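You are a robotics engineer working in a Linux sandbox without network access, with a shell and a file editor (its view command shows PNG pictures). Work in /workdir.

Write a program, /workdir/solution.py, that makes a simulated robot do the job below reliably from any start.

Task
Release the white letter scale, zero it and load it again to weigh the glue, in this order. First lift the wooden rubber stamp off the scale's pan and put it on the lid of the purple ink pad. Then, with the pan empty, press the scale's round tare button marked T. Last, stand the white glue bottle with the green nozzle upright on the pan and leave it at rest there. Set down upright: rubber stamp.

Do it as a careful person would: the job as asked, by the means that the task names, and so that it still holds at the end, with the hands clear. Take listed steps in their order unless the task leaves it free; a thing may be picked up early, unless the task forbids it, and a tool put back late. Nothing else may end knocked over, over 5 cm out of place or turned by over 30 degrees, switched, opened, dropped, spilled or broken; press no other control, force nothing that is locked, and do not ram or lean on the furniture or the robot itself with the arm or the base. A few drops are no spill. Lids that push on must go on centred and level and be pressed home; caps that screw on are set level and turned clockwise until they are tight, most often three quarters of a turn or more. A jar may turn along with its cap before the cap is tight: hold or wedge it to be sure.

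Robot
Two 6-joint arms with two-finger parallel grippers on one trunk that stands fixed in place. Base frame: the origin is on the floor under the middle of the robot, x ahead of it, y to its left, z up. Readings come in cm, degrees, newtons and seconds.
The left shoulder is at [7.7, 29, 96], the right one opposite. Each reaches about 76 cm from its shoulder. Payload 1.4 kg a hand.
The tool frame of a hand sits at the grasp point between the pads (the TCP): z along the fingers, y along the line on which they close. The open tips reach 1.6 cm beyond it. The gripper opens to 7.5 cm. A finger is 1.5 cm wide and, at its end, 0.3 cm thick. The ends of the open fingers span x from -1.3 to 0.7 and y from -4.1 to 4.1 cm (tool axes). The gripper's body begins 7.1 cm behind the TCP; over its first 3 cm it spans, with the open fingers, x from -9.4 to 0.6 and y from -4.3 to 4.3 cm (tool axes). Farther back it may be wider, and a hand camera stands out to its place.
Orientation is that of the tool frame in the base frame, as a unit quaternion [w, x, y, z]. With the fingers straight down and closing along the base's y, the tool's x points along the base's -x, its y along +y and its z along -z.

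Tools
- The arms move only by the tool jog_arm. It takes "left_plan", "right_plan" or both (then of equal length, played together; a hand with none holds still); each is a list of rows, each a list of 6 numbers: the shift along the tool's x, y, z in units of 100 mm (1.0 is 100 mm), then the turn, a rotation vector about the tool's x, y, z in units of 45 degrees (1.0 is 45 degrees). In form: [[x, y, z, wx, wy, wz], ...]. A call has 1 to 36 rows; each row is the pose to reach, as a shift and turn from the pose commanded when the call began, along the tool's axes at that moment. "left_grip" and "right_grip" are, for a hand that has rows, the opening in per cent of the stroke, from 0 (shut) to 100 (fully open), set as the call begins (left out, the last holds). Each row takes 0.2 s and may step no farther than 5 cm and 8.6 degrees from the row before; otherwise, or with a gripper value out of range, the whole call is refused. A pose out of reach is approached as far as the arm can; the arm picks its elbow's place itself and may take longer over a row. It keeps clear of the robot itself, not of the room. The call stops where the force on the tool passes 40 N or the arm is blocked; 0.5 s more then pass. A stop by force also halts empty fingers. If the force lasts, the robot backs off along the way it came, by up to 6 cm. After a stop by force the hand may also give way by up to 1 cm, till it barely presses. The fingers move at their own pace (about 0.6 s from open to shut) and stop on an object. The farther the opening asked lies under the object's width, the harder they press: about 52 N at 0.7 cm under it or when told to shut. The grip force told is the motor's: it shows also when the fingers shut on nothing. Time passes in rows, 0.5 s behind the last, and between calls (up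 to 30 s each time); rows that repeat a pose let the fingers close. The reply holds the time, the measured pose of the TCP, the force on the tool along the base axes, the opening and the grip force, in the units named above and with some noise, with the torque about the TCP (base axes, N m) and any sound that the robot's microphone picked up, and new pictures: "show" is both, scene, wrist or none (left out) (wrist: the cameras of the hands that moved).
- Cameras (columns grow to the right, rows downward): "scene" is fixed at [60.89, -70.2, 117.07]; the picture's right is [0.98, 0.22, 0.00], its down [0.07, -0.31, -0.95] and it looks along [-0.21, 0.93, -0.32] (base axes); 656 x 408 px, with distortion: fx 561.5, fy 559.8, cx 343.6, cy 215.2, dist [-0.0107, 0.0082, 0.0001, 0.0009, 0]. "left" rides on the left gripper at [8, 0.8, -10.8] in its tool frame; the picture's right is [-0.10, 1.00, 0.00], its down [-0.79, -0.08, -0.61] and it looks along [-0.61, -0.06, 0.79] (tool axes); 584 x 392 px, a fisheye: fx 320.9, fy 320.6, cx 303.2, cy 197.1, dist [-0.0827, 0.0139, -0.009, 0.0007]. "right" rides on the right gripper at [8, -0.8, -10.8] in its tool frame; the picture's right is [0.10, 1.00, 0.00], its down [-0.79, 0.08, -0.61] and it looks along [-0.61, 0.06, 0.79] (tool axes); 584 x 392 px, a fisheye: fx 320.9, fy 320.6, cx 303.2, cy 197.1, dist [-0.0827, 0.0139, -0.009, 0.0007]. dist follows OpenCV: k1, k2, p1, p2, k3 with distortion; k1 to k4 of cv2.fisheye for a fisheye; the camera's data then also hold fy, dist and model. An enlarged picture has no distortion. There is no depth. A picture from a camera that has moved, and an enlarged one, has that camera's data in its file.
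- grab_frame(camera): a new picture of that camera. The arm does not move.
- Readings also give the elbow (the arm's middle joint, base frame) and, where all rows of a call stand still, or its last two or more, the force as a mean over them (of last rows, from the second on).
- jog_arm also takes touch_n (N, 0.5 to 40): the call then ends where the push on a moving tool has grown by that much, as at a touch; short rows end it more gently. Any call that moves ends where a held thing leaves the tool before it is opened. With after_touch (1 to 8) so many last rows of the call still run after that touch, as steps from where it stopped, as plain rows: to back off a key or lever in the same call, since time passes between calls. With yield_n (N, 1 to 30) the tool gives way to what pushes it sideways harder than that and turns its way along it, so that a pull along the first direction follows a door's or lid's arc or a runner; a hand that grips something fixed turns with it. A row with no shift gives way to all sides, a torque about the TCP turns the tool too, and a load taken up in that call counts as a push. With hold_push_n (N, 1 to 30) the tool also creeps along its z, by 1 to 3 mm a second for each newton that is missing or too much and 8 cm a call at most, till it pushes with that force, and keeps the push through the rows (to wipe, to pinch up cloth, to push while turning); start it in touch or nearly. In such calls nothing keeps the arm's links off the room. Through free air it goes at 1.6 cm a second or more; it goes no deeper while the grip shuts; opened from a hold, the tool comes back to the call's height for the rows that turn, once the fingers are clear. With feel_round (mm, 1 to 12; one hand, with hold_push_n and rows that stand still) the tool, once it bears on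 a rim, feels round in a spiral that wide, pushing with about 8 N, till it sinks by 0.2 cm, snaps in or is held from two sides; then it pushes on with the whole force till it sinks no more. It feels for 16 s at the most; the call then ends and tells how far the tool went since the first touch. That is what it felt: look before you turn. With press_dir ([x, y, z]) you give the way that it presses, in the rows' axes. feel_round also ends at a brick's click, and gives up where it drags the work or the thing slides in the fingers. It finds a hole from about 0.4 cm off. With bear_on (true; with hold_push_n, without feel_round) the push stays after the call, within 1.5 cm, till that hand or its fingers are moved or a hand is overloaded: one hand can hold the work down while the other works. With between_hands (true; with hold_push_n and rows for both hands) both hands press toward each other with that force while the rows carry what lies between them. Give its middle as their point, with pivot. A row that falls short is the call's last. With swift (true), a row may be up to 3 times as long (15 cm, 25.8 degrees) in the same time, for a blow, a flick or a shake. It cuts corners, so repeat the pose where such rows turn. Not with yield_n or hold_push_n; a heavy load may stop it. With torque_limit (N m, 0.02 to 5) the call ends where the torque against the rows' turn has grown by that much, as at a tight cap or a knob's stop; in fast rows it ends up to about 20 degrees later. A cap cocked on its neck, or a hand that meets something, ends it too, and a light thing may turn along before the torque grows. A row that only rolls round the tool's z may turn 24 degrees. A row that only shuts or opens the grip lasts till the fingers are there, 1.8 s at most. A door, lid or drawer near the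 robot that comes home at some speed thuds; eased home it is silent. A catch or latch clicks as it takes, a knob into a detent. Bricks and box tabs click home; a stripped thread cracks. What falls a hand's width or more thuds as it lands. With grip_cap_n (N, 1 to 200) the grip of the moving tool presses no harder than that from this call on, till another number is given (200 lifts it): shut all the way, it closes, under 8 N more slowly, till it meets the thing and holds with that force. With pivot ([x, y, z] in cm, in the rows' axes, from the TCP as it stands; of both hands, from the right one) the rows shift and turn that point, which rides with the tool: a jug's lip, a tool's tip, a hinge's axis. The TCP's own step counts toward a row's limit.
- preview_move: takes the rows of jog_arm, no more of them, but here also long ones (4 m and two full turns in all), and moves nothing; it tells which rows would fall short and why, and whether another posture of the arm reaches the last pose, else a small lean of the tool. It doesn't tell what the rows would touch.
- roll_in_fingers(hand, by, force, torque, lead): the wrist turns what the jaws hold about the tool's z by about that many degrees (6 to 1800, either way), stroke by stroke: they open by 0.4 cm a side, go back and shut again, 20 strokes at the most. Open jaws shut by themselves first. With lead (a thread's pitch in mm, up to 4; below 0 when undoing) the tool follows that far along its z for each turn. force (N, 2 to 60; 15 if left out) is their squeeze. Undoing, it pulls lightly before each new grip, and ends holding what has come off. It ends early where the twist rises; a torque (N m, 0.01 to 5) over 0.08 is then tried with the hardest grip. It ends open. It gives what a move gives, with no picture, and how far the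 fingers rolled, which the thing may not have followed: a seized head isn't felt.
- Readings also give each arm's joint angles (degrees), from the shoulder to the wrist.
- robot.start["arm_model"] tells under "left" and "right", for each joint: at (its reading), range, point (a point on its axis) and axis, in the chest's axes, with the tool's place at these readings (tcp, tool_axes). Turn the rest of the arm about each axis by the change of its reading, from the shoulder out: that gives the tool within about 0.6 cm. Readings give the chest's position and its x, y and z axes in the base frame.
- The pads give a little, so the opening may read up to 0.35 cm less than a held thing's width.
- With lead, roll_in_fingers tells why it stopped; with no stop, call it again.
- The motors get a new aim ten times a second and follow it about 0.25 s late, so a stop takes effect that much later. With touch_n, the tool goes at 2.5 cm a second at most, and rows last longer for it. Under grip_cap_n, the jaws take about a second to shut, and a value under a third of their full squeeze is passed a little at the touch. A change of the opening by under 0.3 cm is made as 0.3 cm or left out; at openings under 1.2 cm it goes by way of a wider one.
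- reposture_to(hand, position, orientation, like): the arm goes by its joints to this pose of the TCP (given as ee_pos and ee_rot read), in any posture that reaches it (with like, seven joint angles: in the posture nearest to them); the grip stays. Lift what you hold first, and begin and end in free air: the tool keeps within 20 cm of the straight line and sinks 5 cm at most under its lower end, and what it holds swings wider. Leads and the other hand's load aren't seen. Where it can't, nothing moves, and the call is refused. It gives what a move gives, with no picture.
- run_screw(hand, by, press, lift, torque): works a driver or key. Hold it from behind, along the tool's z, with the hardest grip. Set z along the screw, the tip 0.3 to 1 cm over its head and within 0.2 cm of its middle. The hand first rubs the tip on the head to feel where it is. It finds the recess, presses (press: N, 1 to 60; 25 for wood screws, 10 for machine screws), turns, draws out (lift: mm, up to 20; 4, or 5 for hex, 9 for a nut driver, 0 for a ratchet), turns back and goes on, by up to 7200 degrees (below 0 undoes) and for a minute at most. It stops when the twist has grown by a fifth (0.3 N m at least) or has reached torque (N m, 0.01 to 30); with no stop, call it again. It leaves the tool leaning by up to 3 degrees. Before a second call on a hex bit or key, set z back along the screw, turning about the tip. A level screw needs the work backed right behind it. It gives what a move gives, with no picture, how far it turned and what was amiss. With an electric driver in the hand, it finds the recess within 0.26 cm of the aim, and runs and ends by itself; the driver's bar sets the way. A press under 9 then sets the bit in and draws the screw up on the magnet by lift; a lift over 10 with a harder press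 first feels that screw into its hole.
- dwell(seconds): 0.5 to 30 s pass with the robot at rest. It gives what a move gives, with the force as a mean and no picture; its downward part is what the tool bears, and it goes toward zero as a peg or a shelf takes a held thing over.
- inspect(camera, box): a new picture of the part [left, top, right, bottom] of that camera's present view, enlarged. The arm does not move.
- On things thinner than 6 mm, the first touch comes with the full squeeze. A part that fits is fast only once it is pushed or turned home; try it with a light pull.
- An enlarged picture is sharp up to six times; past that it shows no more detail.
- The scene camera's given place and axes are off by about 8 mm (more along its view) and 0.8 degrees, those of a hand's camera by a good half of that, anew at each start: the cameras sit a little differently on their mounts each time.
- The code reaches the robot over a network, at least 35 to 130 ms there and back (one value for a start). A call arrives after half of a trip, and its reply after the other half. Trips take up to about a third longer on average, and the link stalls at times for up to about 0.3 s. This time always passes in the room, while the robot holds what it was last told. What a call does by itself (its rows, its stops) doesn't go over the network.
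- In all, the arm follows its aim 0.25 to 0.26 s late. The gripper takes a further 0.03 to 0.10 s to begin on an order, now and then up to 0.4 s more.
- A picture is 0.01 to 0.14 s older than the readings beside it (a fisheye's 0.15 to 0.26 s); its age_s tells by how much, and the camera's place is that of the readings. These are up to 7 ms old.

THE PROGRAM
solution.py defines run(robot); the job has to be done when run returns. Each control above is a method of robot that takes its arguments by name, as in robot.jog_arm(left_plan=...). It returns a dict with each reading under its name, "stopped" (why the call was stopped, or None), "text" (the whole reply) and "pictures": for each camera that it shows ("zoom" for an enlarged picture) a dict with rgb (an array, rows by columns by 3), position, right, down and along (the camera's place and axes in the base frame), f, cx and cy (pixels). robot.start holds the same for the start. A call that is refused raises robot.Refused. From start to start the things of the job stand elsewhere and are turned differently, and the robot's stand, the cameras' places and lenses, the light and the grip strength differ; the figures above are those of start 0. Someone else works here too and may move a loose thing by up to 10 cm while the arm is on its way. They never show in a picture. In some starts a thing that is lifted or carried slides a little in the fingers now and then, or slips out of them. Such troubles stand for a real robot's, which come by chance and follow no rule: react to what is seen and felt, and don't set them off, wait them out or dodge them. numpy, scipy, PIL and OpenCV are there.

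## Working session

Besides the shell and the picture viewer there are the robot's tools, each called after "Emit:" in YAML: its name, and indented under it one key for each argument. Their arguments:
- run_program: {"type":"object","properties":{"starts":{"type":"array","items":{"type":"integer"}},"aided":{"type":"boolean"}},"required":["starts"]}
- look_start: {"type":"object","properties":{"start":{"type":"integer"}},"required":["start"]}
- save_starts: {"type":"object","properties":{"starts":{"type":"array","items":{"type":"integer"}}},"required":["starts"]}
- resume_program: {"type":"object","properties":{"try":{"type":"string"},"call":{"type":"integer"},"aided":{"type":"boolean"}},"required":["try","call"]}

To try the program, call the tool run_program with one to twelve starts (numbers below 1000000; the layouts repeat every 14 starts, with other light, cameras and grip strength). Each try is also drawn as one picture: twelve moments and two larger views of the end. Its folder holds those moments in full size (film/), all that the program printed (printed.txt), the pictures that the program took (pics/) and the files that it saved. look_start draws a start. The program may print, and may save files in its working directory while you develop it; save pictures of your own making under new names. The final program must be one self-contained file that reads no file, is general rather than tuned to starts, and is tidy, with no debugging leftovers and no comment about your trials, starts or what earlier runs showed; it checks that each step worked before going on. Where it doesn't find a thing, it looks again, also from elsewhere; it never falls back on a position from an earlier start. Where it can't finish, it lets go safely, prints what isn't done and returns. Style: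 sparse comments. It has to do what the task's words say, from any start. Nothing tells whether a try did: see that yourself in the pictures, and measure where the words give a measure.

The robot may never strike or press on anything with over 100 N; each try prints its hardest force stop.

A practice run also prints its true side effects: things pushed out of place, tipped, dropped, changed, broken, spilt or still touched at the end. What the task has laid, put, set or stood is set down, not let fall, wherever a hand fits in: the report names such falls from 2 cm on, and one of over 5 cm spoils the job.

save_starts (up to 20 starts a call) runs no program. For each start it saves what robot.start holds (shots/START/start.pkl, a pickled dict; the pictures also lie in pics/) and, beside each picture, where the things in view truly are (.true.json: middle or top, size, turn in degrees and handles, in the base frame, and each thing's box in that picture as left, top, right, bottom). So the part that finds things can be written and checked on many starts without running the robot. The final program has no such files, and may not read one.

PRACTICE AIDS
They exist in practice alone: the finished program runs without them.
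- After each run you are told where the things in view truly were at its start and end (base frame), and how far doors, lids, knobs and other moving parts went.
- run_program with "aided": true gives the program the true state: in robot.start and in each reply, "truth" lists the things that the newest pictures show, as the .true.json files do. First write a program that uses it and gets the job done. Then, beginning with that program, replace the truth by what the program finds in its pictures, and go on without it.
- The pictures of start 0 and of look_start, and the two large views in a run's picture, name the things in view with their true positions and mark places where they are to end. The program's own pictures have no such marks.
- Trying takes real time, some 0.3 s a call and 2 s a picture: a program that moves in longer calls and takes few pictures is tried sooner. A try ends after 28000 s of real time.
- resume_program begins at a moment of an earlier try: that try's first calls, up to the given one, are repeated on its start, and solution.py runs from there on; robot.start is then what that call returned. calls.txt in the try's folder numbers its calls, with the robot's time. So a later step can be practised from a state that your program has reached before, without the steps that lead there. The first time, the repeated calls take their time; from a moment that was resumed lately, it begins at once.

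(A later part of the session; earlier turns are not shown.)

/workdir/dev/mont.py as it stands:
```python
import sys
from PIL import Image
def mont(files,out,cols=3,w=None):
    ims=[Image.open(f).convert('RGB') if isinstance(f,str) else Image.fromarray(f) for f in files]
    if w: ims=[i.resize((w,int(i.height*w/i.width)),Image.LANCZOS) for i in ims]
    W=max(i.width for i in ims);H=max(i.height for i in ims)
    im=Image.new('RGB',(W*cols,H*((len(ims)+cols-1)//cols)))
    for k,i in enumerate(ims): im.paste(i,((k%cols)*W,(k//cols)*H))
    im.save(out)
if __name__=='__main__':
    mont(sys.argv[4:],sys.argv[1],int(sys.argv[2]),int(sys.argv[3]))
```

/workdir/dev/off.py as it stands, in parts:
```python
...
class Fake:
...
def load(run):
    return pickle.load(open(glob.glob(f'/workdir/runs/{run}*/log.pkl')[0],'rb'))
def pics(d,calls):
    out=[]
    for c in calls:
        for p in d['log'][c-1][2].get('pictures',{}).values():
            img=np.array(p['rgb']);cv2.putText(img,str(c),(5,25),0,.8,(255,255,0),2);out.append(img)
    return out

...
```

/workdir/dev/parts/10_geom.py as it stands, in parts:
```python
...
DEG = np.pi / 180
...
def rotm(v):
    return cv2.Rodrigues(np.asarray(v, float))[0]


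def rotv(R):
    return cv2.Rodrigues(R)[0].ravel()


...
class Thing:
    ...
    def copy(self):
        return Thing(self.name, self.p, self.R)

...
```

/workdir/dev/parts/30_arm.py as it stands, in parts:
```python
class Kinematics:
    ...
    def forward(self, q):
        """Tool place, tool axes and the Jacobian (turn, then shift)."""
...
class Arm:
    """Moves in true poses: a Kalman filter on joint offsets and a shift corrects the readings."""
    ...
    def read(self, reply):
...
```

```bash
cd /workdir/dev/parts; cat 40_job.py; cat ../hook.py ../off.py
```

```text
STRIDE = {'stamp': 4.5, 'bottle': 2.5}
GRIP = {'stamp': 1.7 * UP, 'bottle': 17.5 * UP}


class Job:
    def __init__(self, robot):
        self.robot, self.world = robot, World()
        self.arms = [Arm(robot, hand) for hand in ('left', 'right')]
        self.scene = None

    def spot(self, view, names, anywhere=True):
        self.seen = []
        for name in names if 'scale' in self.world.things else ():
            fitted = self.world.find(view, name, anywhere)
            if fitted:
                view = fitted
                self.seen.append(name)
        report(self, view, names)  #D
        return view

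    def watch(self, *names):
        """Look through the scene camera; tells whether it shows all of names."""
        error, cov = self.scene or (np.zeros(6), np.diag([.6 * DEG] * 3 + [2 if self.world.things else .6] * 3) ** 2)
        view = scene_view(self.robot.grab_frame(camera='scene')['pictures']['scene'], error, cov)
        view = self.world.register(view, 'scene')
        if view.placed_well:
            self.scene = view.error, view.cov + np.diag([1e-6] * 3 + [.01] * 3)
        self.spot(view, names)
        return len(self.seen) == len(names)

    def look(self, arm, *names):
        """Look through a hand's camera, which also tells where that hand truly is."""
        view = arm.look()
        if arm.surveyed and not arm.calibrated and not arm.held and arm.width > 3:
            arm.calibrate(view)
            view = arm.view(view.picture)
        self.view = self.spot(self.world.register(view, arm.hand), names)
        arm.learn(self.view)
        return len(self.seen) == len(names)

    def travel(self, arm, pose):
        if arm.move(*route(arm, self.world, pose)):
            raise Trouble('the hand was stopped on its way')

    def park(self, arm):
        if not arm.parked:
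            side = 1 if arm.hand == 'left' else -1
            home = np.array([27, side * 32, 101.0]), tool(0, 0)
            if 'scale' in self.world.things:
                self.travel(arm, home)
            else:
                arm.move(home)
            arm.parked = True

    def overlook(self, arm, point, tilt=15 * DEG, distance=15):
        R = tool(radial(arm, point), tilt)
        return point - distance * R @ unit(APEX - arm.mount_p) - R @ APEX, R

    def use(self, arm):
        """Clear the other arm away and, the first time, find this one's errors over the scale."""
        self.park(self.arms[arm is self.arms[0]])
        if arm.surveyed:
            return
        arm.grip(4.5, hold=0)
        for offset in ([0, 0, 0], [0, 0, 0], [-2, -2.5, 0], [2, -2.5, 0], [0, 2.5, 0]):
            self.travel(arm, self.overlook(arm, self.world['scale'].at(PAN_Z * UP + offset)))
            self.look(arm)
            arm.surveyed |= self.view.placed_well
            if arm.calibrated:
                break
        if not arm.surveyed:
            raise Trouble(f'the {arm.hand} camera does not show the scale')

    def survey(self):
        """Find the scale, and the other things if they show."""
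        self.watch('bottle', 'pad', 'stamp')
        if not self.world.things:
            for arm in self.arms:
                self.park(arm)
            self.watch('bottle', 'pad', 'stamp')
        for y in (0, -10, 10):
            for arm in reversed(self.arms):
                if not self.world.things:
                    arm.move(self.overlook(arm, np.array([48, y, 77]), distance=22))
                    self.look(arm)
                    self.park(arm)
        if not self.world.things:
            raise Trouble('the scale is not to be seen')

    def locate(self, name):
        """Find name, looking from more places as long as it doesn't show."""
        active = [arm for arm in self.arms if arm.surveyed and not arm.parked]
        if any(self.look(arm, name) for arm in active) or self.watch(name):
            return
        for arm in self.arms:
            self.park(arm)
        if self.watch(name):
            return
        places = [self.world[name].p] if name in self.world.things else []
        places += [np.array([x, y, self.world.table]) for x, y in ((52, 14), (58, 0), (52, -14), (42, 24))]
        for place in places:
            for arm in sorted(self.arms, key=lambda a: flat(place - a.kin.points[0])):
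                pose = self.outlook(arm, place, name == 'bottle')
                if pose:
                    self.use(arm)
                    self.travel(arm, pose)
                    if self.look(arm, name):
                        return
        raise Trouble(f'the {name} is not to be seen')

    def outlook(self, arm, place, tall):
        for tilt in (45, 55, 35) if tall else (25, 35, 45):
            R = tool(radial(arm, place), tilt * DEG)
            pose = backed((place + 10 * UP * tall, R), 16)
            if arm.margin(*pose) > 0 and room(self.world, pose, 7.5) > 1:
                return pose
        return None

    def close_in(self, arm, name, stages):
        """Go through stages (functions of the thing that give a pose), and check at each that it stays put."""
        for k, stage in enumerate(stages):
            before = self.world[name].copy()
            if k == 0:
                self.travel(arm, stage(before))
            elif arm.nudge(*stage(before), step=1.5) or not arm.settle(*stage(before), within=.25, tries=3):
                raise Trouble(f'the hand did not get to the {name}')
            if not self.look(arm, *{name} - {'scale'}):
                raise Trouble(f'the {name} is not where it was')
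            if flat(self.world[name].p - before.p) > (1.3 if k else 3):
                raise Trouble(f'the {name} has moved')

    def take(self, grasp):
        arm, name = grasp.arm, grasp.thing.name
        self.use(arm)
        arm.grip(7.5, hold=0)
        if name == 'stamp':
            stages = [lambda t, d=d: backed(grasp.pose(t), d) for d in (11, 5, 1)]
        else:
            stages = [lambda t: (t.at(18 * UP) - 18 * level(grasp.azimuth), tool(grasp.azimuth, 50 * DEG)),
                      lambda t: backed(grasp.pose(t), 8), lambda t: backed(grasp.pose(t), 1)]
        self.close_in(arm, name, stages)
        if not arm.settle(*grasp.pose(self.world[name])):
            raise Trouble(f'the hand did not get round the {name}')
        arm.grip(0, hold=4)
        note('closed', arm.width, arm.pose()[0] - grasp.pose(self.world[name])[0], 'lag', arm.lag(), arm.force)  #D
        if abs(arm.width + .1 - grasp.width) > .5:
            raise Trouble(f'the fingers missed the {name}')
        arm.held = in_hand(self.world[name], arm.pose())
        arm.held.p[1] -= arm.held.at(CAP_Z * UP if name == 'bottle' else 1.7 * UP)[1]
        arm.held_width = arm.width

    def footing(self, thing):
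        """Lowest and highest level under the thing."""
        levels = self.world.support(thing.bulk())
        return levels.min(), levels.max()

    def check_held(self, arm, *names):
        """See that the thing is still in the fingers, and how it sits there now."""
        name = arm.held.name
        if arm.squeeze < 5:
            arm.command([arm.aim], hold=3)
        thing = self.world.things[name] = in_room(arm.held, arm.pose())
        if arm.width < 1 or abs(arm.width - arm.held_width) > .45 and np.ptp(self.footing(thing)) == 0:
            raise Trouble(f'the {name} has slipped')
        self.look(arm, *names)
        seen = self.world.follow(self.view, in_room(arm.held, self.view.hand()))
        if seen:
            held = in_hand(seen, self.view.hand())
            note('held', (held.p - arm.held.p) @ arm.pose()[1].T, rotv(held.R @ arm.held.R.T) / DEG, seen.agree, seen.seen)  #D
            shift = (held.at(GRIP[name]) - arm.held.at(GRIP[name]))
            if np.linalg.norm(shift) > .3:
                arm.held.p += shift
        else:  #D
            note('held unseen')  #D

    def carry(self, arm, spot_now, names):
        """Lift the held thing and take it in short strides to just over spot_now(); returns the pose to rest it."""
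        name, R, planned = arm.held.name, arm.pose()[1], None
        for _ in range(45):
            spot, here = spot_now(), arm.pose()
            if planned is None or flat(spot - planned) > 2:
                planned, (score, R_end) = spot, best_setting(arm, self.world, arm.held, R, spot)
                if score < -2:
                    raise Trouble(f'the place for the {name} is out of reach')
            goal = setting(arm.held, R_end, np.r_[spot[:2], self.world.table + PAN_Z + 1.3])
            way, p = goal[0] - here[0], here[0]
            note('carry', way, 'lag', arm.lag(), arm.force, arm.width, truth(name, in_room(arm.held, here), self.world))  #D
            if way[2] < .5 and flat(way) < .7:
                self.watch()
                if flat(spot_now() - spot) < 1.5:
                    return setting(arm.held, R_end, spot)
            elif way[2] < .5:
                via = route(arm, self.world, goal)[0]
                p, R = between((p, R), via, min(1, STRIDE[name] / max(flat(via[0] - p), .1)))
            if arm.nudge(np.r_[p[:2], here[0][2] + .9 * way[2]], R, step=1.2) and arm.width > 1:
                raise Trouble(f'the {name} has caught on something')
            self.check_held(arm, *names)
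        raise Trouble(f'the {name} cannot be brought there')

    def set_down(self, arm, pose):
        """Lower the held thing till its support stops the hand, and let go."""
        for _ in range(16):
            sunk = arm.sink(1.0 if arm.lag() > 0 else .6, pose)
            above = arm.pose()[0][2] - pose[0][2]
            note('down', arm.pose()[0] - pose[0], 'lag', arm.lag(), arm.force, truth(arm.held.name, in_room(arm.held, arm.pose()), self.world, self, arm))  #D
            if arm.width < 1 or sunk < .2 and arm.lag() < -1.2 - np.clip(above, 0, 1.2):
                break
        arm.sink(min(0, arm.lag() + .6))
        self.let_go(arm)

    def let_go(self, arm):
        thing, arm.held = in_room(arm.held, arm.pose()), None
        self.world.things[thing.name] = Thing(thing.name, np.r_[thing.p[:2], self.world.support(thing.p[None])], turn(thing.yaw))
        arm.grip(7.5)

    def back_off(self, arm):
        p, R = arm.pose()
        arm.nudge(*raised(backed((p, R), 10), .7), step=1.5)

    def recover(self):
        """Put down what is held and get the hands clear of the things."""
        for arm in self.arms:
            if arm.held and arm.width > 1:
                thing = in_room(arm.held, arm.pose())
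                self.set_down(arm, setting(arm.held, arm.pose()[1], np.r_[thing.p[:2], self.footing(thing)[1]]))
            elif arm.held:
                self.let_go(arm)
            if not arm.parked and 'scale' in self.world.things and room(self.world, arm.pose(), 7.5) < 2.5:
                arm.grip(7.5)
                self.back_off(arm)

    def rests_on(self, name, base, half):
        local = self.world[base].local(self.world[name].bulk())[:, :2] - PAN[:2] * (base == 'scale')
        return (np.abs(local) < half).all() and self.world[name].upright and self.world[name].p[2] > self.world.table + 1

    def move(self, name, spot_now, names=()):
        """Put the thing on spot_now(); tells whether there was a way to."""
        grasp = best_grasp(self.arms, self.world, name, spot_now())
        if grasp:
            self.take(grasp)
            self.set_down(grasp.arm, self.carry(grasp.arm, spot_now, names))
            self.back_off(grasp.arm)
            self.locate(name)
        return bool(grasp)

    def clear_pan(self):
        if not self.world.things:
            self.survey()
        for name in ('pad', 'bottle', 'stamp'):
            if name not in self.world.things or name == 'stamp':
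                self.locate(name)
        if self.rests_on('stamp', 'pad', [5.5, 3.6]):
            return
        if not self.move('stamp', lambda: self.world['pad'].at(LID_Z * UP), ['pad']):
            for offset in ([0, 0, 0], [-4, 3, 0], [-4, -3, 0]):
                spot = self.world['scale'].at(PAN + offset)
                if flat(spot - self.world['stamp'].p) > 2 and self.move('stamp', lambda: spot):
                    break
        if not self.rests_on('stamp', 'pad', [5.5, 3.6]):
            raise Trouble('the stamp is not on the lid yet')

    def tare(self):
        def over(height):
            return lambda scale: (scale.at(BUTTON) + height * UP - R @ [.3, 0, 1.6], R)

        options = []
        for arm in self.arms:
            for tilt in (15, 22, 30):
                R = tool(radial(arm, self.world['scale'].at(BUTTON)), tilt * DEG)
                options.append((ease(arm, self.world, over(1)(self.world['scale']), 0) - tilt / 50, arm, R))
        _, arm, R = max(options, key=lambda o: o[0])
        self.use(arm)
        arm.grip(0, hold=0)
        self.close_in(arm, 'scale', [lambda scale: backed(over(1)(scale), 8), over(4), over(1.2)])
        if not self.view.placed_well or not arm.settle(*over(1)(self.world['scale'])):
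            raise Trouble('the hand did not get over the button')
        pose, clicked = over(0)(self.world['scale']), False
        while not clicked and arm.lag() > -7 and arm.force[2] < 32 and arm.pose()[0][2] > pose[0][2] - 1.2:
            arm.sink(.5 if arm.lag() > -1.5 else 1, pose)
            clicked = 'click' in str(arm.reply.get('heard'))
            note('press', arm.pose()[0] - pose[0], 'lag', arm.lag(), arm.force, clicked)  #D
        if clicked:
            arm.sink(.5, hold=1)
        arm.move(raised(pose, 3), backed(raised(pose, 3), 6), step=2)
        if not clicked:
            raise Trouble('the button did not click')

    def weigh(self):
        self.locate('bottle')
        if not self.rests_on('bottle', 'scale', [7.3, 7]):
            self.move('bottle', lambda: self.world['scale'].at(PAN))
            for arm in self.arms:
                self.park(arm)
            self.watch('bottle')
        if not self.rests_on('bottle', 'scale', [7.3, 7]):
            raise Trouble('the bottle is not on the pan')

    def persist(self, step):
        for _ in range(8):
            try:
                step()
                return True
            except Trouble as trouble:
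                print(f'Trying again: {trouble}.')
                note('TROUBLE', trouble)  #D
                self.recover()
        return False


def run(robot):
    job = Job(robot)
    steps = {'put the stamp on the ink pad': job.clear_pan, 'press the tare button': job.tare,
             'stand the glue on the pan': job.weigh}
    for name in list(steps):
        if not job.persist(steps[name]):
            break
        del steps[name]
    for arm in job.arms:
        job.park(arm)
    print('Not done: ' + '; '.join(steps) + '.' if steps else 'Done.')


import pickle, time, traceback
np.set_printoptions(precision=2, suppress=True, linewidth=200)
CLOCK = [0, 0]
import io
NOTES = io.StringIO()


def note(*a):
    print(f'[{CLOCK[1]}|{CLOCK[0]:.0f}]', *[f'{x:.2f}' if isinstance(x, (float, np.floating)) else x for x in a], file=NOTES)


def report(job, view, names):
    W = job.world
    note('look', view.arm.hand if view.arm else 'scene', f'ok{int(getattr(view, "placed_well", 0))}',
         *[f'{n}={W[n].p.round(1)} y{W[n].yaw / DEG:.0f} a{W[n].agree:.2f} s{W[n].seen:.2f}' if n in job.seen else n + '=NONE' for n in names],
         *([f'e{np.linalg.norm(view.error[:3]) / DEG:.1f}'] if view.arm else []))
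    VIEWS.append((CLOCK[1], view, {n: t.copy() for n, t in W.things.items()}))


VIEWS = []
TRUTH = {}


def truth(name, thing, W, job=None, arm=None):
    if job and TRUTH: job.robot.grab_frame(camera=arm.hand)
    t = TRUTH.get({'stamp': 'rubber stamp', 'bottle': 'glue bottle'}[name])
    return f'z {thing.p[2] - W.table:.2f} true {t["foot_top_z"][0] - 76:.2f}' if t else ''


class Proxy:
    def __init__(s, robot):
        s.robot, s.start, s.Refused, s.log = robot, robot.start, robot.Refused, []

    def __getattr__(s, name):
        def call(**k):
            r = getattr(s.robot, name)(**k)
            CLOCK[0] = r.get('clock', CLOCK[0]); CLOCK[1] += 1
            for t in r.get('truth') or []: TRUTH[t['name']] = t
            s.log.append((name, k, r))
            return r
        return call


_run = run


def run(robot):
    p = Proxy(robot)
    try:
        _run(p)
    except Exception:
        print(traceback.format_exc()[-700:])
    open('notes.txt', 'w').write(NOTES.getvalue())
    pickle.dump(dict(start=p.start, log=p.log), open('log.pkl', 'wb'))
import glob,pickle,json,sys,time
import numpy as np
np.set_printoptions(precision=2,suppress=True,linewidth=170)
exec(''.join(open(f).read() for f in sorted(glob.glob('/workdir/dev/parts/[123]*.py'))))
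from mont import mont
def note(*a): print(*[f'{x:.2f}' if isinstance(x,(float,np.floating)) else x for x in a])
class Fake:
    def __init__(s,start): s.start=start
def draw(v,things,grip=False,img=None,col=(255,0,255)):
    img=v.rgb.copy() if img is None else img
    S=[t.at(P) for t in things for P,_,_ in SHAPES[t.name]]
    if grip and v.arm: p,R=v.hand();S+=[p+P@R.T for P in gripper_solids(v.width)[:3]]
    for P in S:
        for p in v.outline(P,70)[1]:
            if abs(p).max()<3000: cv2.circle(img,(int(p[0]*16),int(p[1]*16)),12,col,-1,cv2.LINE_AA,4)
    return img
def logs():
    for f in sorted(glob.glob('/workdir/runs/004_start*/log.pkl')): yield int(f.split('start')[1].split('/')[0]),pickle.load(open(f,'rb'))
def setq(a,l):
    a.loosen(np.abs(l['q']-a.q).max()+.1);a.q=l['q'];a.width=l['width']
def shot_truth(s):
    T={}
    for c in ['scene','left','right']:
        for t in json.load(open(f'/workdir/shots/{s}/pics/000_{c}.true.json'))['things']: T.setdefault(t['name'],t)
    return {n:Thing(n,T[m]['centre'][:2]+[T[m]['foot_top_z'][0]],turn(T[m]['yaw']*DEG)) for n,m in {'scale':'letter scale','stamp':'rubber stamp','pad':'ink pad','bottle':'glue bottle'}.items()}
def load(run):
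    return pickle.load(open(glob.glob(f'/workdir/runs/{run}*/log.pkl')[0],'rb'))
def pics(d,calls):
    out=[]
    for c in calls:
        for p in d['log'][c-1][2].get('pictures',{}).values():
            img=np.array(p['rgb']);cv2.putText(img,str(c),(5,25),0,.8,(255,255,0),2);out.append(img)
    return out

_sv=scene_view
def scene_view(p,e=None,c=None): return _sv(p,np.zeros(6),np.diag([.6*DEG]*3+[.6]*3)**2) if e is None else _sv(p,e,c)
```

```bash
cd /workdir; cat runs/008_start9/notes.txt | head -80; echo; tail -60 runs/008_start4/notes.txt
```

```text
[1|0] look scene ok1 bottle=[63.6  6.4 75.7] y33 a0.74 s0.86 pad=[58.4 15.8 75.7] y41 a1.00 s0.59 stamp=[59.7 -0.7 77.5] y90 a1.00 s1.00
[2|0] look scene ok1 stamp=[59.7 -0.7 77.5] y90 a1.00 s1.00
[2|0] plan stamp 0.82 right 2.40 51.63 55.00
[6|7] look right ok1 e2.8
[9|8] tips right [ 0.12  0.3  -0.57] 0.00 [0.49 0.44]
[9|8] look right ok1 e2.9
[12|12] rubber [-0.01 -0.78 -1.12 -0.46]
[12|12] look right ok1 stamp=[59.5 -0.9 77.5] y88 a0.84 s1.00 e3.6
[16|16] TROUBLE the hand did not get to the stamp
[19|20] rubber [-0.24 -0.96 -1.26 -0.49]
[19|20] look right ok1 stamp=[59.6 -0.7 77.5] y88 a0.80 s1.00 e4.2
[19|20] plan stamp 0.93 right 2.40 59.77 55.00
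[22|22] rubber [-0.   -0.46 -1.05 -0.68]
[22|22] look right ok1 stamp=[60.  -0.4 77.5] y83 a0.80 s1.00 e5.2
[25|26] look right ok1 stamp=NONE e4.4
[25|26] TROUBLE the stamp is not where it was
[28|30] rubber [-0.25 -0.51 -1.28 -0.69]
[28|30] look right ok1 stamp=[59.8 -1.  77.5] y81 a0.63 s1.00 e3.7
[28|30] plan stamp 1.32 right 2.40 52.40 55.00
[31|32] rubber [-0.8  -0.26 -1.51 -3.09]
[31|32] look right ok1 stamp=[79.3 19.5 75.7] y4 a0.74 s1.00 e3.9
[31|32] TROUBLE the stamp has moved
[32|32] rubber [-0.8  -0.32 -1.53 -3.17]
[32|32] look right ok1 stamp=[79.5 19.8 75.7] y-0 a0.77 s1.00 e3.8
[32|32] plan stamp -2
[32|32] plan stamp -2
[32|32] plan stamp -2
[32|32] plan stamp -2
[32|32] TROUBLE the stamp is not on the lid yet
[33|32] rubber [-0.76 -0.36 -1.48 -3.14]
[33|32] look right ok1 stamp=[79.5 19.9 75.7] y-3 a0.74 s1.00 e3.8
[33|32] plan stamp -2
[33|32] plan stamp -2
[33|32] plan stamp -2
[33|32] plan stamp -2
[33|32] TROUBLE the stamp is not on the lid yet
[34|32] rubber [-0.77 -0.3  -1.5  -3.18]
[34|32] look right ok1 stamp=[79.6 20.  75.7] y-6 a0.76 s1.00 e3.8
[34|32] plan stamp -2
[34|32] plan stamp -2
[34|32] plan stamp -2
[34|32] plan stamp -2
[34|32] TROUBLE the stamp is not on the lid yet
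[35|32] rubber [-0.75 -0.29 -1.61 -3.16]
[35|32] look right ok1 stamp=[79.5 20.  75.7] y-6 a0.76 s1.00 e3.8
[35|32] plan stamp -2
[35|32] plan stamp -2
[35|32] plan stamp -2
[35|32] plan stamp -2
[35|32] TROUBLE the stamp is not on the lid yet
[36|32] rubber [-0.73 -0.31 -1.63 -3.18]
[36|32] look right ok1 stamp=[79.6 20.  75.7] y-8 a0.76 s1.00 e3.8
[36|32] plan stamp -2
[36|32] plan stamp -2
[36|32] plan stamp -2
[36|32] plan stamp -2
[36|32] TROUBLE the stamp is not on the lid yet

[64|62] look right ok1 e5.5
[66|64] look right ok1 e5.4
[71|67] look right ok1 e5.2
[76|72] press [-0.03 -0.05  0.64] lag -0.66 [-5.5 -0.9  1.6] False
[77|72] press [-0.23 -0.05 -0.1 ] lag -0.45 [-5.2 -1.   1.2] False
[78|74] press [-0.17 -0.06 -0.16] lag -0.89 [-9.4 -2.4  1.6] False
[79|75] press [-0.05  0.02 -0.33] lag -1.21 [-3.5 -0.5  4.5] True
[82|78] look right ok1 bottle=NONE e5.2
[83|78] look scene ok1 bottle=NONE
[85|81] look scene ok1 bottle=[69.4  3.5 75.1] y-16 a0.81 s0.89
[85|81] plan bottle 1.73 left 2.85 0.00 72.00
[88|86] look left ok1 e2.4
[91|87] tips left [ 0.44  0.33 -0.64] 0.00 [0.57 0.6 ]
[91|87] look left ok1 e2.4
[94|90] look left ok1 bottle=[70.   3.5 75.1] y140 a0.88 s0.93 e2.5
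[97|94] look left ok0 bottle=[69.9  3.9 75.1] y139 a0.88 s0.65 e2.5
[100|97] look left ok0 bottle=NONE e2.5
[100|97] TROUBLE the bottle is not where it was
[103|101] look left ok0 bottle=[70.   3.8 75.1] y139 a0.90 s0.71 e2.5
[103|101] plan bottle 1.73 left 2.85 0.00 72.00
[106|103] look left ok1 bottle=[70.1  3.5 75.1] y140 a0.92 s0.94 e2.8
[109|106] look left ok0 bottle=[69.8  3.5 75.1] y139 a0.87 s0.68 e2.6
[113|110] look left ok0 bottle=NONE e2.6
[113|110] TROUBLE the bottle is not where it was
[116|114] look left ok0 bottle=[70.   3.8 75.1] y139 a0.90 s0.73 e2.7
[116|114] plan bottle 1.73 left 2.85 0.00 72.00
[119|116] look left ok1 bottle=[70.   3.6 75.1] y140 a0.91 s0.95 e2.6
[122|119] look left ok0 bottle=[69.8  3.8 75.1] y139 a0.86 s0.66 e2.6
[127|124] look left ok0 bottle=NONE e2.6
[127|124] TROUBLE the bottle is not where it was
[130|127] look left ok0 bottle=[70.   3.7 75.1] y139 a0.88 s0.73 e2.5
[130|127] plan bottle 1.73 left 2.85 0.00 72.00
[133|130] look left ok1 bottle=[70.1  3.6 75.1] y140 a0.89 s0.95 e2.4
[137|134] look left ok0 bottle=[69.7  3.5 75.1] y139 a0.86 s0.67 e2.6
[140|137] look left ok0 bottle=NONE e2.6
[140|137] TROUBLE the bottle is not where it was
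[143|140] look left ok0 bottle=[69.9  3.7 75.1] y139 a0.87 s0.71 e2.5
[143|140] plan bottle 1.73 left 2.85 0.00 72.00
[146|143] look left ok1 bottle=[70.   3.6 75.1] y140 a0.90 s0.95 e2.6
[149|146] look left ok0 bottle=[69.8  3.9 75.1] y139 a0.86 s0.66 e2.6
[152|149] look left ok0 bottle=NONE e2.6
[152|149] TROUBLE the bottle is not where it was
[155|153] look left ok0 bottle=[70.   3.9 75.1] y139 a0.88 s0.70 e2.7
[155|153] plan bottle 1.73 left 2.85 0.00 72.00
[158|155] look left ok1 bottle=[70.1  3.5 75.1] y140 a0.93 s0.93 e3.0
[162|159] look left ok0 bottle=[69.6  3.6 75.1] y139 a0.89 s0.67 e2.8
[166|163] look left ok0 bottle=NONE e2.8
[166|163] TROUBLE the bottle is not where it was
[169|166] look left ok0 bottle=[70.   3.6 75.1] y138 a0.86 s0.72 e2.7
[169|166] plan bottle 1.73 left 2.85 0.00 72.00
[172|169] look left ok1 bottle=[70.   3.6 75.1] y140 a0.89 s0.95 e2.5
[177|174] look left ok0 bottle=[69.7  3.9 75.1] y139 a0.86 s0.65 e2.7
[179|176] look left ok0 bottle=NONE e2.7
[179|176] TROUBLE the bottle is not where it was
[182|180] look left ok0 bottle=[69.9  3.8 75.1] y139 a0.90 s0.71 e2.6
[182|180] plan bottle 1.73 left 2.85 0.00 72.00
[185|182] look left ok1 bottle=[70.   3.6 75.1] y140 a0.90 s0.95 e2.5
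[190|188] look left ok0 bottle=[69.7  3.8 75.1] y139 a0.86 s0.66 e2.7
[192|190] look left ok0 bottle=NONE e2.7
[192|190] TROUBLE the bottle is not where it was
```

```bash
cd /workdir/dev; cat > v1.py <<'E'
from off import *
d=load('008_start9')
for i,(n,k,r) in enumerate(d['log'][:30]):
    print(i+1,n,{a:(len(b) if isinstance(b,list) else b) for a,b in k.items()},r.get('clock'),r.get('right_ee_pos'),r.get('right_ft_force'),r.get('stopped'))
calls=[i+1 for i,(n,k,r) in enumerate(d['log'][:40]) if n=='grab_frame']
print(calls)
mont(pics(d,calls[:9]),'a.png',3,584)
d=load('008_start4')
mont(pics(d,[94,100,113]),'b.png',3,584)
E
python v1.py
```

```text
1 grab_frame {'camera': 'scene'} None None None None
2 grab_frame {'camera': 'scene'} None None None None
3 jog_arm {'left_plan': 6} 4.1 [31.22, -12.01, 97.97] [-0.1, -0.3, -0.5] None
4 jog_arm {'right_plan': 1, 'right_grip': 60.0} 5.2 [31.22, -12.02, 97.97] [0.3, 0.1, 0.0] None
5 jog_arm {'right_plan': 5} 6.8 [41.74, -9.99, 90.18] [-4.9, -1.2, 0.1] None
6 grab_frame {'camera': 'right'} None None None None
7 jog_arm {'right_plan': 1} 7.9 [43.25, -10.75, 90.03] [1.9, 1.1, 0.1] None
8 grab_frame {'camera': 'right'} None None None None
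9 inspect {'camera': 'right', 'box': 4} None None None None
10 jog_arm {'right_plan': 1, 'right_grip': 100.0} 9.5 [43.25, -10.74, 90.03] [0.8, 0.0, 0.4] None
11 jog_arm {'right_plan': 10} 12.1 [58.81, -11.46, 87.22] [-9.6, 0.5, 0.3] None
12 grab_frame {'camera': 'right'} None None None None
13 jog_arm {'right_plan': 5} 14.0 [59.61, -7.16, 83.29] [-11.2, -2.7, 1.9] None
14 jog_arm {'right_plan': 1} 14.8 [60.06, -6.89, 83.53] [3.1, -0.4, 0.8] None
15 jog_arm {'right_plan': 1} 15.6 [59.64, -6.79, 82.77] [3.8, -0.8, -0.4] None
16 jog_arm {'right_plan': 1} 16.5 [59.64, -6.83, 82.74] [-2.4, -0.7, 0.4] None
17 jog_arm {'right_plan': 4, 'right_grip': 100.0} 17.9 [59.63, -6.81, 82.76] [1.8, 0.4, 0.1] None
18 jog_arm {'right_plan': 7} 19.9 [57.9, -14.69, 88.62] [11.8, 0.4, -1.4] None
19 grab_frame {'camera': 'right'} None None None None
20 jog_arm {'right_plan': 1, 'right_grip': 100.0} 21.5 [57.88, -14.69, 88.74] [7.2, 0.4, -0.4] None
21 jog_arm {'right_plan': 2} 22.5 [60.94, -12.09, 87.5] [-5.6, 0.1, -0.7] None
22 grab_frame {'camera': 'right'} None None None None
23 jog_arm {'right_plan': 5} 24.6 [60.41, -5.65, 82.8] [13.5, 1.3, -1.3] None
24 jog_arm {'right_plan': 2} 25.7 [60.89, -5.62, 84.28] [-3.0, -1.1, 0.2] None
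25 grab_frame {'camera': 'right'} None None None None
26 jog_arm {'right_plan': 4, 'right_grip': 100.0} 27.9 [60.89, -5.61, 84.32] [3.9, 0.5, -0.5] None
27 jog_arm {'right_plan': 7} 29.9 [59.85, -13.77, 89.91] [3.5, -0.5, -1.5] None
28 grab_frame {'camera': 'right'} None None None None
29 jog_arm {'right_plan': 1, 'right_grip': 100.0} 31.4 [59.85, -13.78, 89.91] [2.3, 0.4, -1.1] None
30 jog_arm {'right_plan': 2} 32.4 [59.34, -12.08, 86.2] [11.1, -0.8, -1.5] None
[1, 2, 6, 8, 12, 19, 22, 25, 28, 31, 32, 33, 34, 35, 36]
```

View /workdir/dev/a.png

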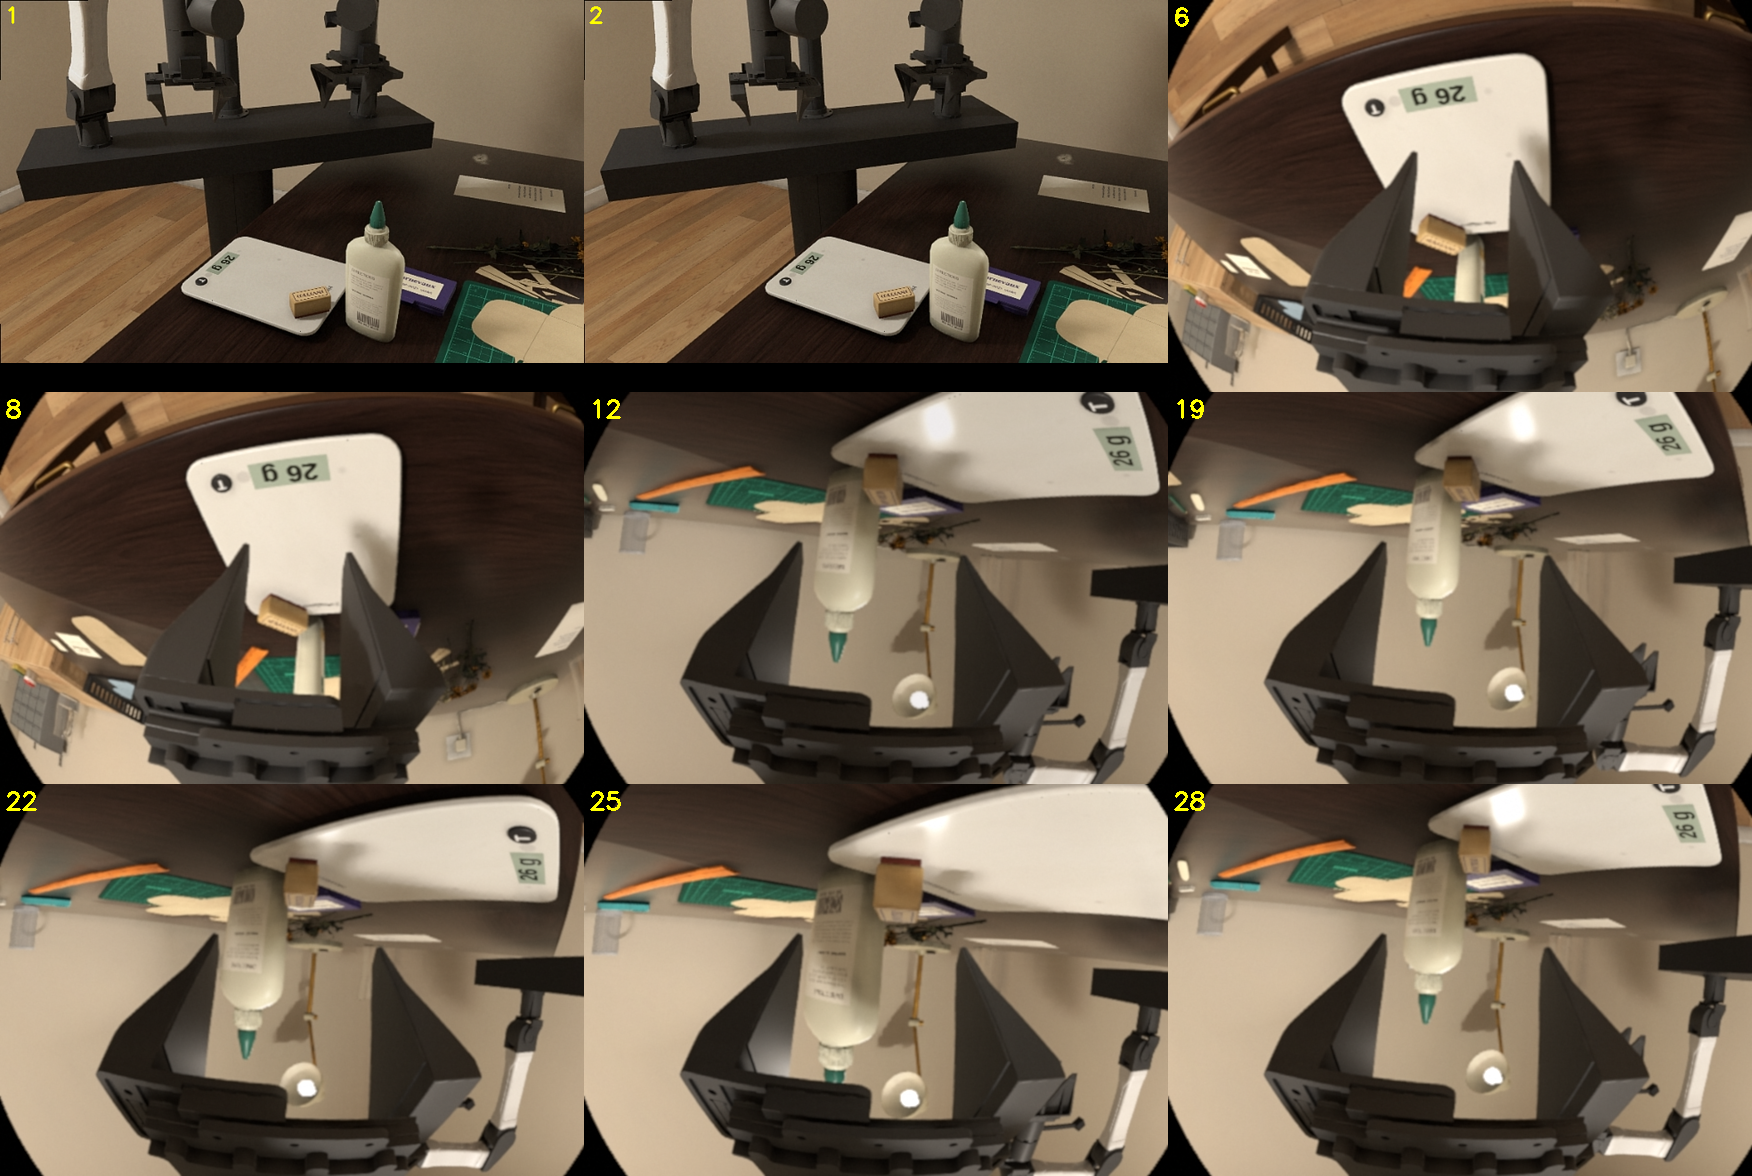

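View /workdir/dev/b.png

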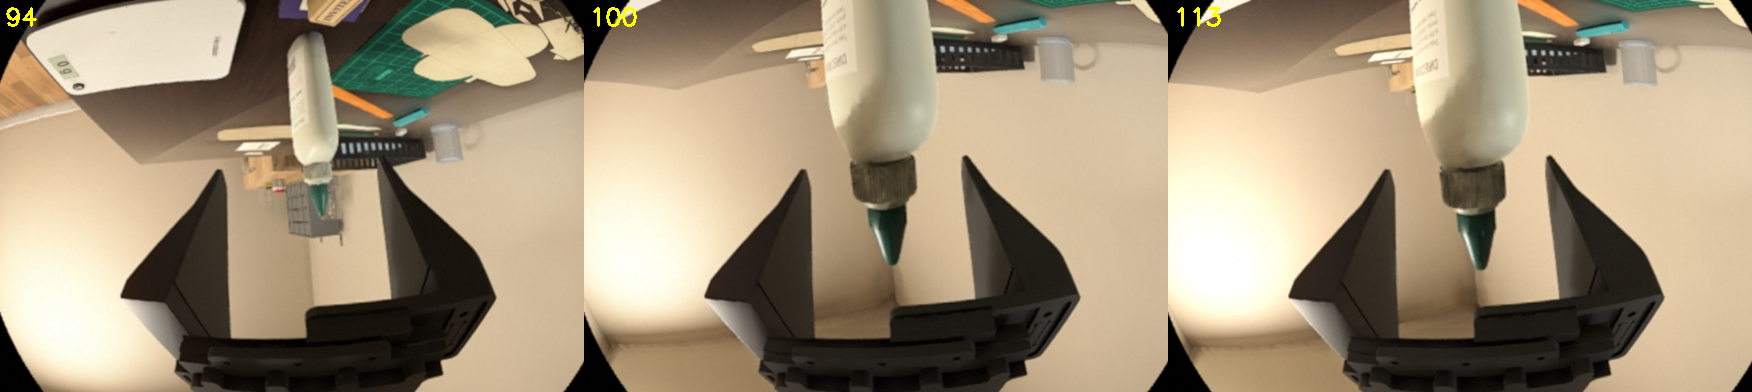

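```bash
cd /workdir/dev; cat > v2.py <<'E'
from off import *
def lags(run,hand):
    d=load(run)
    a=Arm(Fake(d['start']),hand)
    out=[]
    for i,(n,k,r) in enumerate(d['log']):
        if n!='jog_arm' or hand+'_plan' not in k: continue
        row=np.array(k[hand+'_plan'][-1]);p,R=a.aim
        a.aim=(p+R@row[:3]*10,R@rotm(row[3:]*45*DEG))
        q0=a.q.copy();a.read(r)
        if r['stopped']: a.aim=a.read_p,a.read_R
        J=a.kin.forward(a.q)[2]
        lag=np.linalg.solve(J,np.r_[rotv(a.aim[1]@a.read_R.T),a.aim[0]-a.read_p])
        out.append((i+1,(a.q-q0)/DEG,lag/DEG,a.q/DEG,a.width))
    return out
if __name__=='__main__':
  for run,hand in (('008_start9','right'),('008_start4','left')):
    for c,dq,lag,q,w in lags(run,hand)[:45]: print(c,'dq',dq.round(1),'lag',lag.round(2),w)
    print()
E
python v2.py
```

```text
4 dq [0. 0. 0. 0. 0. 0.] lag [ 0.03  0.02 -0.03  0.01  0.    0.03] 4.51
5 dq [ -2.   11.7   1.  -27.3  -0.1 -31.9] lag [-0.23  0.6   0.02 -0.57 -0.33 -0.29] 4.51
7 dq [-1.9 -0.1  0.7 -3.  -0.5 -2.8] lag [-0.19  0.13  0.2  -0.38 -0.41 -0.58] 4.51
10 dq [ 0.1  0.   0.   0.   0.  -0.2] lag [-0.22  0.23  0.04 -0.19 -0.41 -0.36] 7.5
11 dq [-19.1  23.8 -22.3 -11.8 -50.5 -57. ] lag [-0.22  1.63 -1.96  1.42 -0.8  -0.73] 7.5
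13 dq [ 4.3  6.5 -1.9 -9.4  1.3  7.8] lag [ 0.25  0.99 -0.8  -0.65  0.18  0.62] 7.5
14 dq [ 0.3  0.  -0.1 -1.6  0.5  1.1] lag [ 0.4   0.46  0.4  -0.76  0.57  0.49] 7.5
15 dq [ 0.3  0.   1.3 -0.6  0.8  0.5] lag [ 0.24 -0.12  0.4  -0.62  0.26  0.14] 7.5
16 dq [ 0.   0.   0.   0.   0.  -0.1] lag [ 0.2  -0.65  0.41 -0.32  0.15 -0.15] 7.5
17 dq [0. 0. 0. 0. 0. 0.] lag [ 0.16 -0.73  0.71 -0.73  0.11  0.02] 7.5
18 dq [ -8.3  -9.8   2.8  16.2  -3.4 -11.3] lag [-0.17 -1.04  0.07  0.07 -0.37 -0.5 ] 7.5
20 dq [ 0.  -0.3  0.2 -0.2 -0.1 -0.1] lag [-0.2  -0.66 -0.38  0.43 -0.47 -0.57] 7.5
21 dq [  1.9  20.5 -36.2  23.   -2.6 -12.5] lag [ 0.32  2.68 -3.85  2.74 -0.45 -0.32] 7.5
23 dq [  6.5  -2.   16.5 -25.4   1.7  17.2] lag [ 0.31 -0.57 -0.86  0.37  0.42  0.07] 7.5
24 dq [ 0.1 -1.8  0.4 -0.6  0.9  0.1] lag [ 0.23 -0.52 -0.56  0.27  0.4  -0.  ] 7.5
26 dq [0. 0. 0. 0. 0. 0.] lag [ 0.24 -0.61 -0.32  0.06  0.5   0.01] 7.5
27 dq [ -8.2  -6.6  -2.   19.   -2.4 -12.3] lag [-0.22 -0.64 -1.06  0.8  -0.61 -0.75] 7.5
29 dq [0. 0. 0. 0. 0. 0.] lag [-0.21 -0.65 -1.05  0.78 -0.6  -0.74] 7.5
30 dq [  2.2  -2.5  13.4 -15.8   2.1   7.5] lag [ 0.17 -1.07  0.57 -0.54  0.33  0.17] 7.5
37 dq [-14.3 -58.1  40.6  41.   51.   54.2] lag [-0.04 -0.34 -0.67  0.07  0.35  0.47] 7.5

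3 dq [-35.5 -18.3  13.5   4.9   0.6 -35.3] lag [-0.05 -0.7   0.67 -0.06 -0.24 -0.16] 7.5
86 dq [ 0.  -0.2  0.2  0.1 -0.1  0.1] lag [-0.06 -0.63  0.58 -0.16 -0.25 -0.29] 4.51
87 dq [ 42.   62.2 -66.5 -11.3  -0.5   3.8] lag [ 0.11  0.28  0.53 -0.43  0.1  -0.29] 4.51
89 dq [-0.1  4.  -8.   4.3  0.   0. ] lag [ -0.27  12.27 -24.28  14.2   -0.87  -0.01] 4.51
92 dq [ 0.   2.3 -4.6  2.6  0.   0. ] lag [ -0.25  16.24 -32.51  18.1   -0.86   0.01] 7.5
93 dq [-15.4 -44.1  79.5 -69.6  -0.9   0.2] lag [-0.04  0.88 -2.99  3.11 -0.23  0.46] 7.5
95 dq [ -0.4  17.1 -10.8 -27.2  -0.9   0.9] lag [-0.25  1.76 -3.87  3.05  0.04  0.47] 7.5
96 dq [-0.3  1.2 -1.1 -0.1  0.   0. ] lag [-0.14  1.74 -3.9   3.25  0.16  0.55] 7.5
98 dq [  0.1  16.5 -25.3   7.8   0.1   0. ] lag [-0.25  2.64 -5.12  4.55  0.24  0.57] 7.5
99 dq [0.  0.1 0.  0.8 0.  0.1] lag [-0.27  2.72 -5.08  4.33  0.33  0.54] 7.5
101 dq [ 0.   0.1 -0.1  0.1  0.1  0. ] lag [-0.31  2.65 -4.98  4.28  0.2   0.59] 7.5
102 dq [ -0.3 -22.5  33.5  -9.7  -0.2  -0.1] lag [-0.43  0.18 -2.57  2.93 -0.01  0.46] 7.5
104 dq [0. 0. 0. 0. 0. 0.] lag [-0.38  0.14 -2.56  2.95 -0.11  0.45] 7.5
105 dq [  0.  -10.7   2.1  27.7   0.3  -0.5] lag [ 0.13  1.1  -3.7   4.12  0.43  0.38] 7.5
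107 dq [  0.5  15.6  -9.9 -24.9   0.4   0.5] lag [ 0.24  1.73 -3.79  2.83  0.47  0.53] 7.5
108 dq [ 0.   1.1 -0.6 -1.2  0.1  0. ] lag [ 0.31  1.64 -3.72  2.94  0.6   0.63] 7.5
110 dq [  0.5  16.5 -25.4   7.2   0.4   0.5] lag [ 0.09  2.47 -5.04  4.73  0.35  0.52] 7.5
111 dq [-0.1  0.  -0.3  1.  -0.1 -0.1] lag [ 0.02  2.53 -4.5   4.43  0.2   0.39] 7.5
112 dq [0.  0.3 0.  0.6 0.  0. ] lag [-0.02  2.31 -3.96  3.61  0.21  0.39] 7.5
114 dq [0. 0. 0. 0. 0. 0.] lag [-0.05  2.31 -4.11  3.84  0.    0.37] 7.5
115 dq [ -0.2 -22.7  34.   -9.8  -0.1   0. ] lag [ 0.    0.06 -2.23  2.64  0.04  0.33] 7.5
117 dq [0.  0.  0.1 0.  0.  0. ] lag [ 0.01  0.02 -2.33  2.77  0.05  0.34] 7.5
118 dq [ -0.4 -10.3   1.9  27.7  -0.5  -0.5] lag [-0.15  0.69 -3.73  3.9   0.01 -0.05] 7.5
120 dq [  0.2  14.5  -9.5 -26.2   0.2   0.2] lag [-0.2   1.82 -3.93  3.02  0.15  0.08] 7.5
121 dq [-0.1  1.5 -0.7 -0.7 -0.1  0. ] lag [-0.2   1.73 -3.8   2.86  0.25  0.21] 7.5
123 dq [  0.1  16.3 -25.    7.4   0.4   0. ] lag [-0.25  2.65 -4.98  4.19  0.03  0.37] 7.5
124 dq [-0.2  0.2  0.   0.6 -0.3  0. ] lag [-0.13  2.65 -4.72  4.12  0.13  0.51] 7.5
125 dq [0.  0.  0.  0.1 0.  0. ] lag [-0.04  2.67 -4.39  3.95  0.34  0.65] 7.5
126 dq [ 0.1  0.   0.1 -0.1  0.   0. ] lag [-0.03  2.77 -4.38  4.12  0.27  0.76] 7.5
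128 dq [0. 0. 0. 0. 0. 0.] lag [-0.03  2.74 -4.32  4.    0.29  0.75] 7.5
129 dq [ -0.2 -22.4  34.6 -10.4  -0.2   0. ] lag [-0.05  0.29 -3.09  3.63  0.24  0.72] 7.5
131 dq [-0.1  0.   0.   0.   0.   0. ] lag [-0.03  0.26 -2.97  3.39  0.27  0.69] 7.5
132 dq [ -0.1 -10.    0.6  29.1  -0.1  -0.3] lag [ 0.08  0.72 -4.11  3.97  0.23 -0.05] 7.5
134 dq [  0.4  14.6 -10.6 -25.6   0.3   0.2] lag [ 0.05  1.94 -3.76  2.7   0.23  0.05] 7.5
135 dq [ 0.   1.3  0.  -1.7  0.   0. ] lag [ 0.04  1.99 -3.7   3.11  0.14  0.1 ] 7.5
136 dq [ 0.   0.6 -0.1  0.   0.   0. ] lag [-0.02  1.69 -3.6   3.35 -0.04  0.14] 7.5
138 dq [  0.3  15.9 -24.7   8.3   0.1   0.1] lag [-0.03  2.78 -5.33  4.73  0.    0.33] 7.5
139 dq [-0.1  0.4 -0.6  0.9 -0.1  0.1] lag [ 0.06  2.68 -4.94  4.39  0.19  0.4 ] 7.5
141 dq [0.1 0.  0.  0.  0.  0. ] lag [ 0.01  2.68 -4.85  4.28  0.05  0.45] 7.5
142 dq [ -0.3 -22.5  33.6  -9.6  -0.2  -0.1] lag [ 0.1   0.18 -2.32  2.67  0.11  0.44] 7.5
144 dq [ 0.  -0.1  0.2  0.   0.1  0. ] lag [ 0.09  0.26 -2.6   2.87  0.1   0.44] 7.5
145 dq [  0.  -10.7   2.5  27.4  -0.1  -0.6] lag [-0.31  1.13 -4.14  4.19  0.1   0.17] 7.5
147 dq [  0.   15.2 -10.5 -25.    0.    0.4] lag [-0.22  2.12 -4.14  2.81 -0.16  0.46] 7.5
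148 dq [ 0.   1.6 -0.4 -1.6  0.   0. ] lag [-0.22  1.79 -4.02  3.16 -0.39  0.49] 7.5
150 dq [  0.1  16.2 -25.1   7.6  -0.1   0.2] lag [-0.3   2.66 -5.42  4.87 -0.49  0.57] 7.5
```

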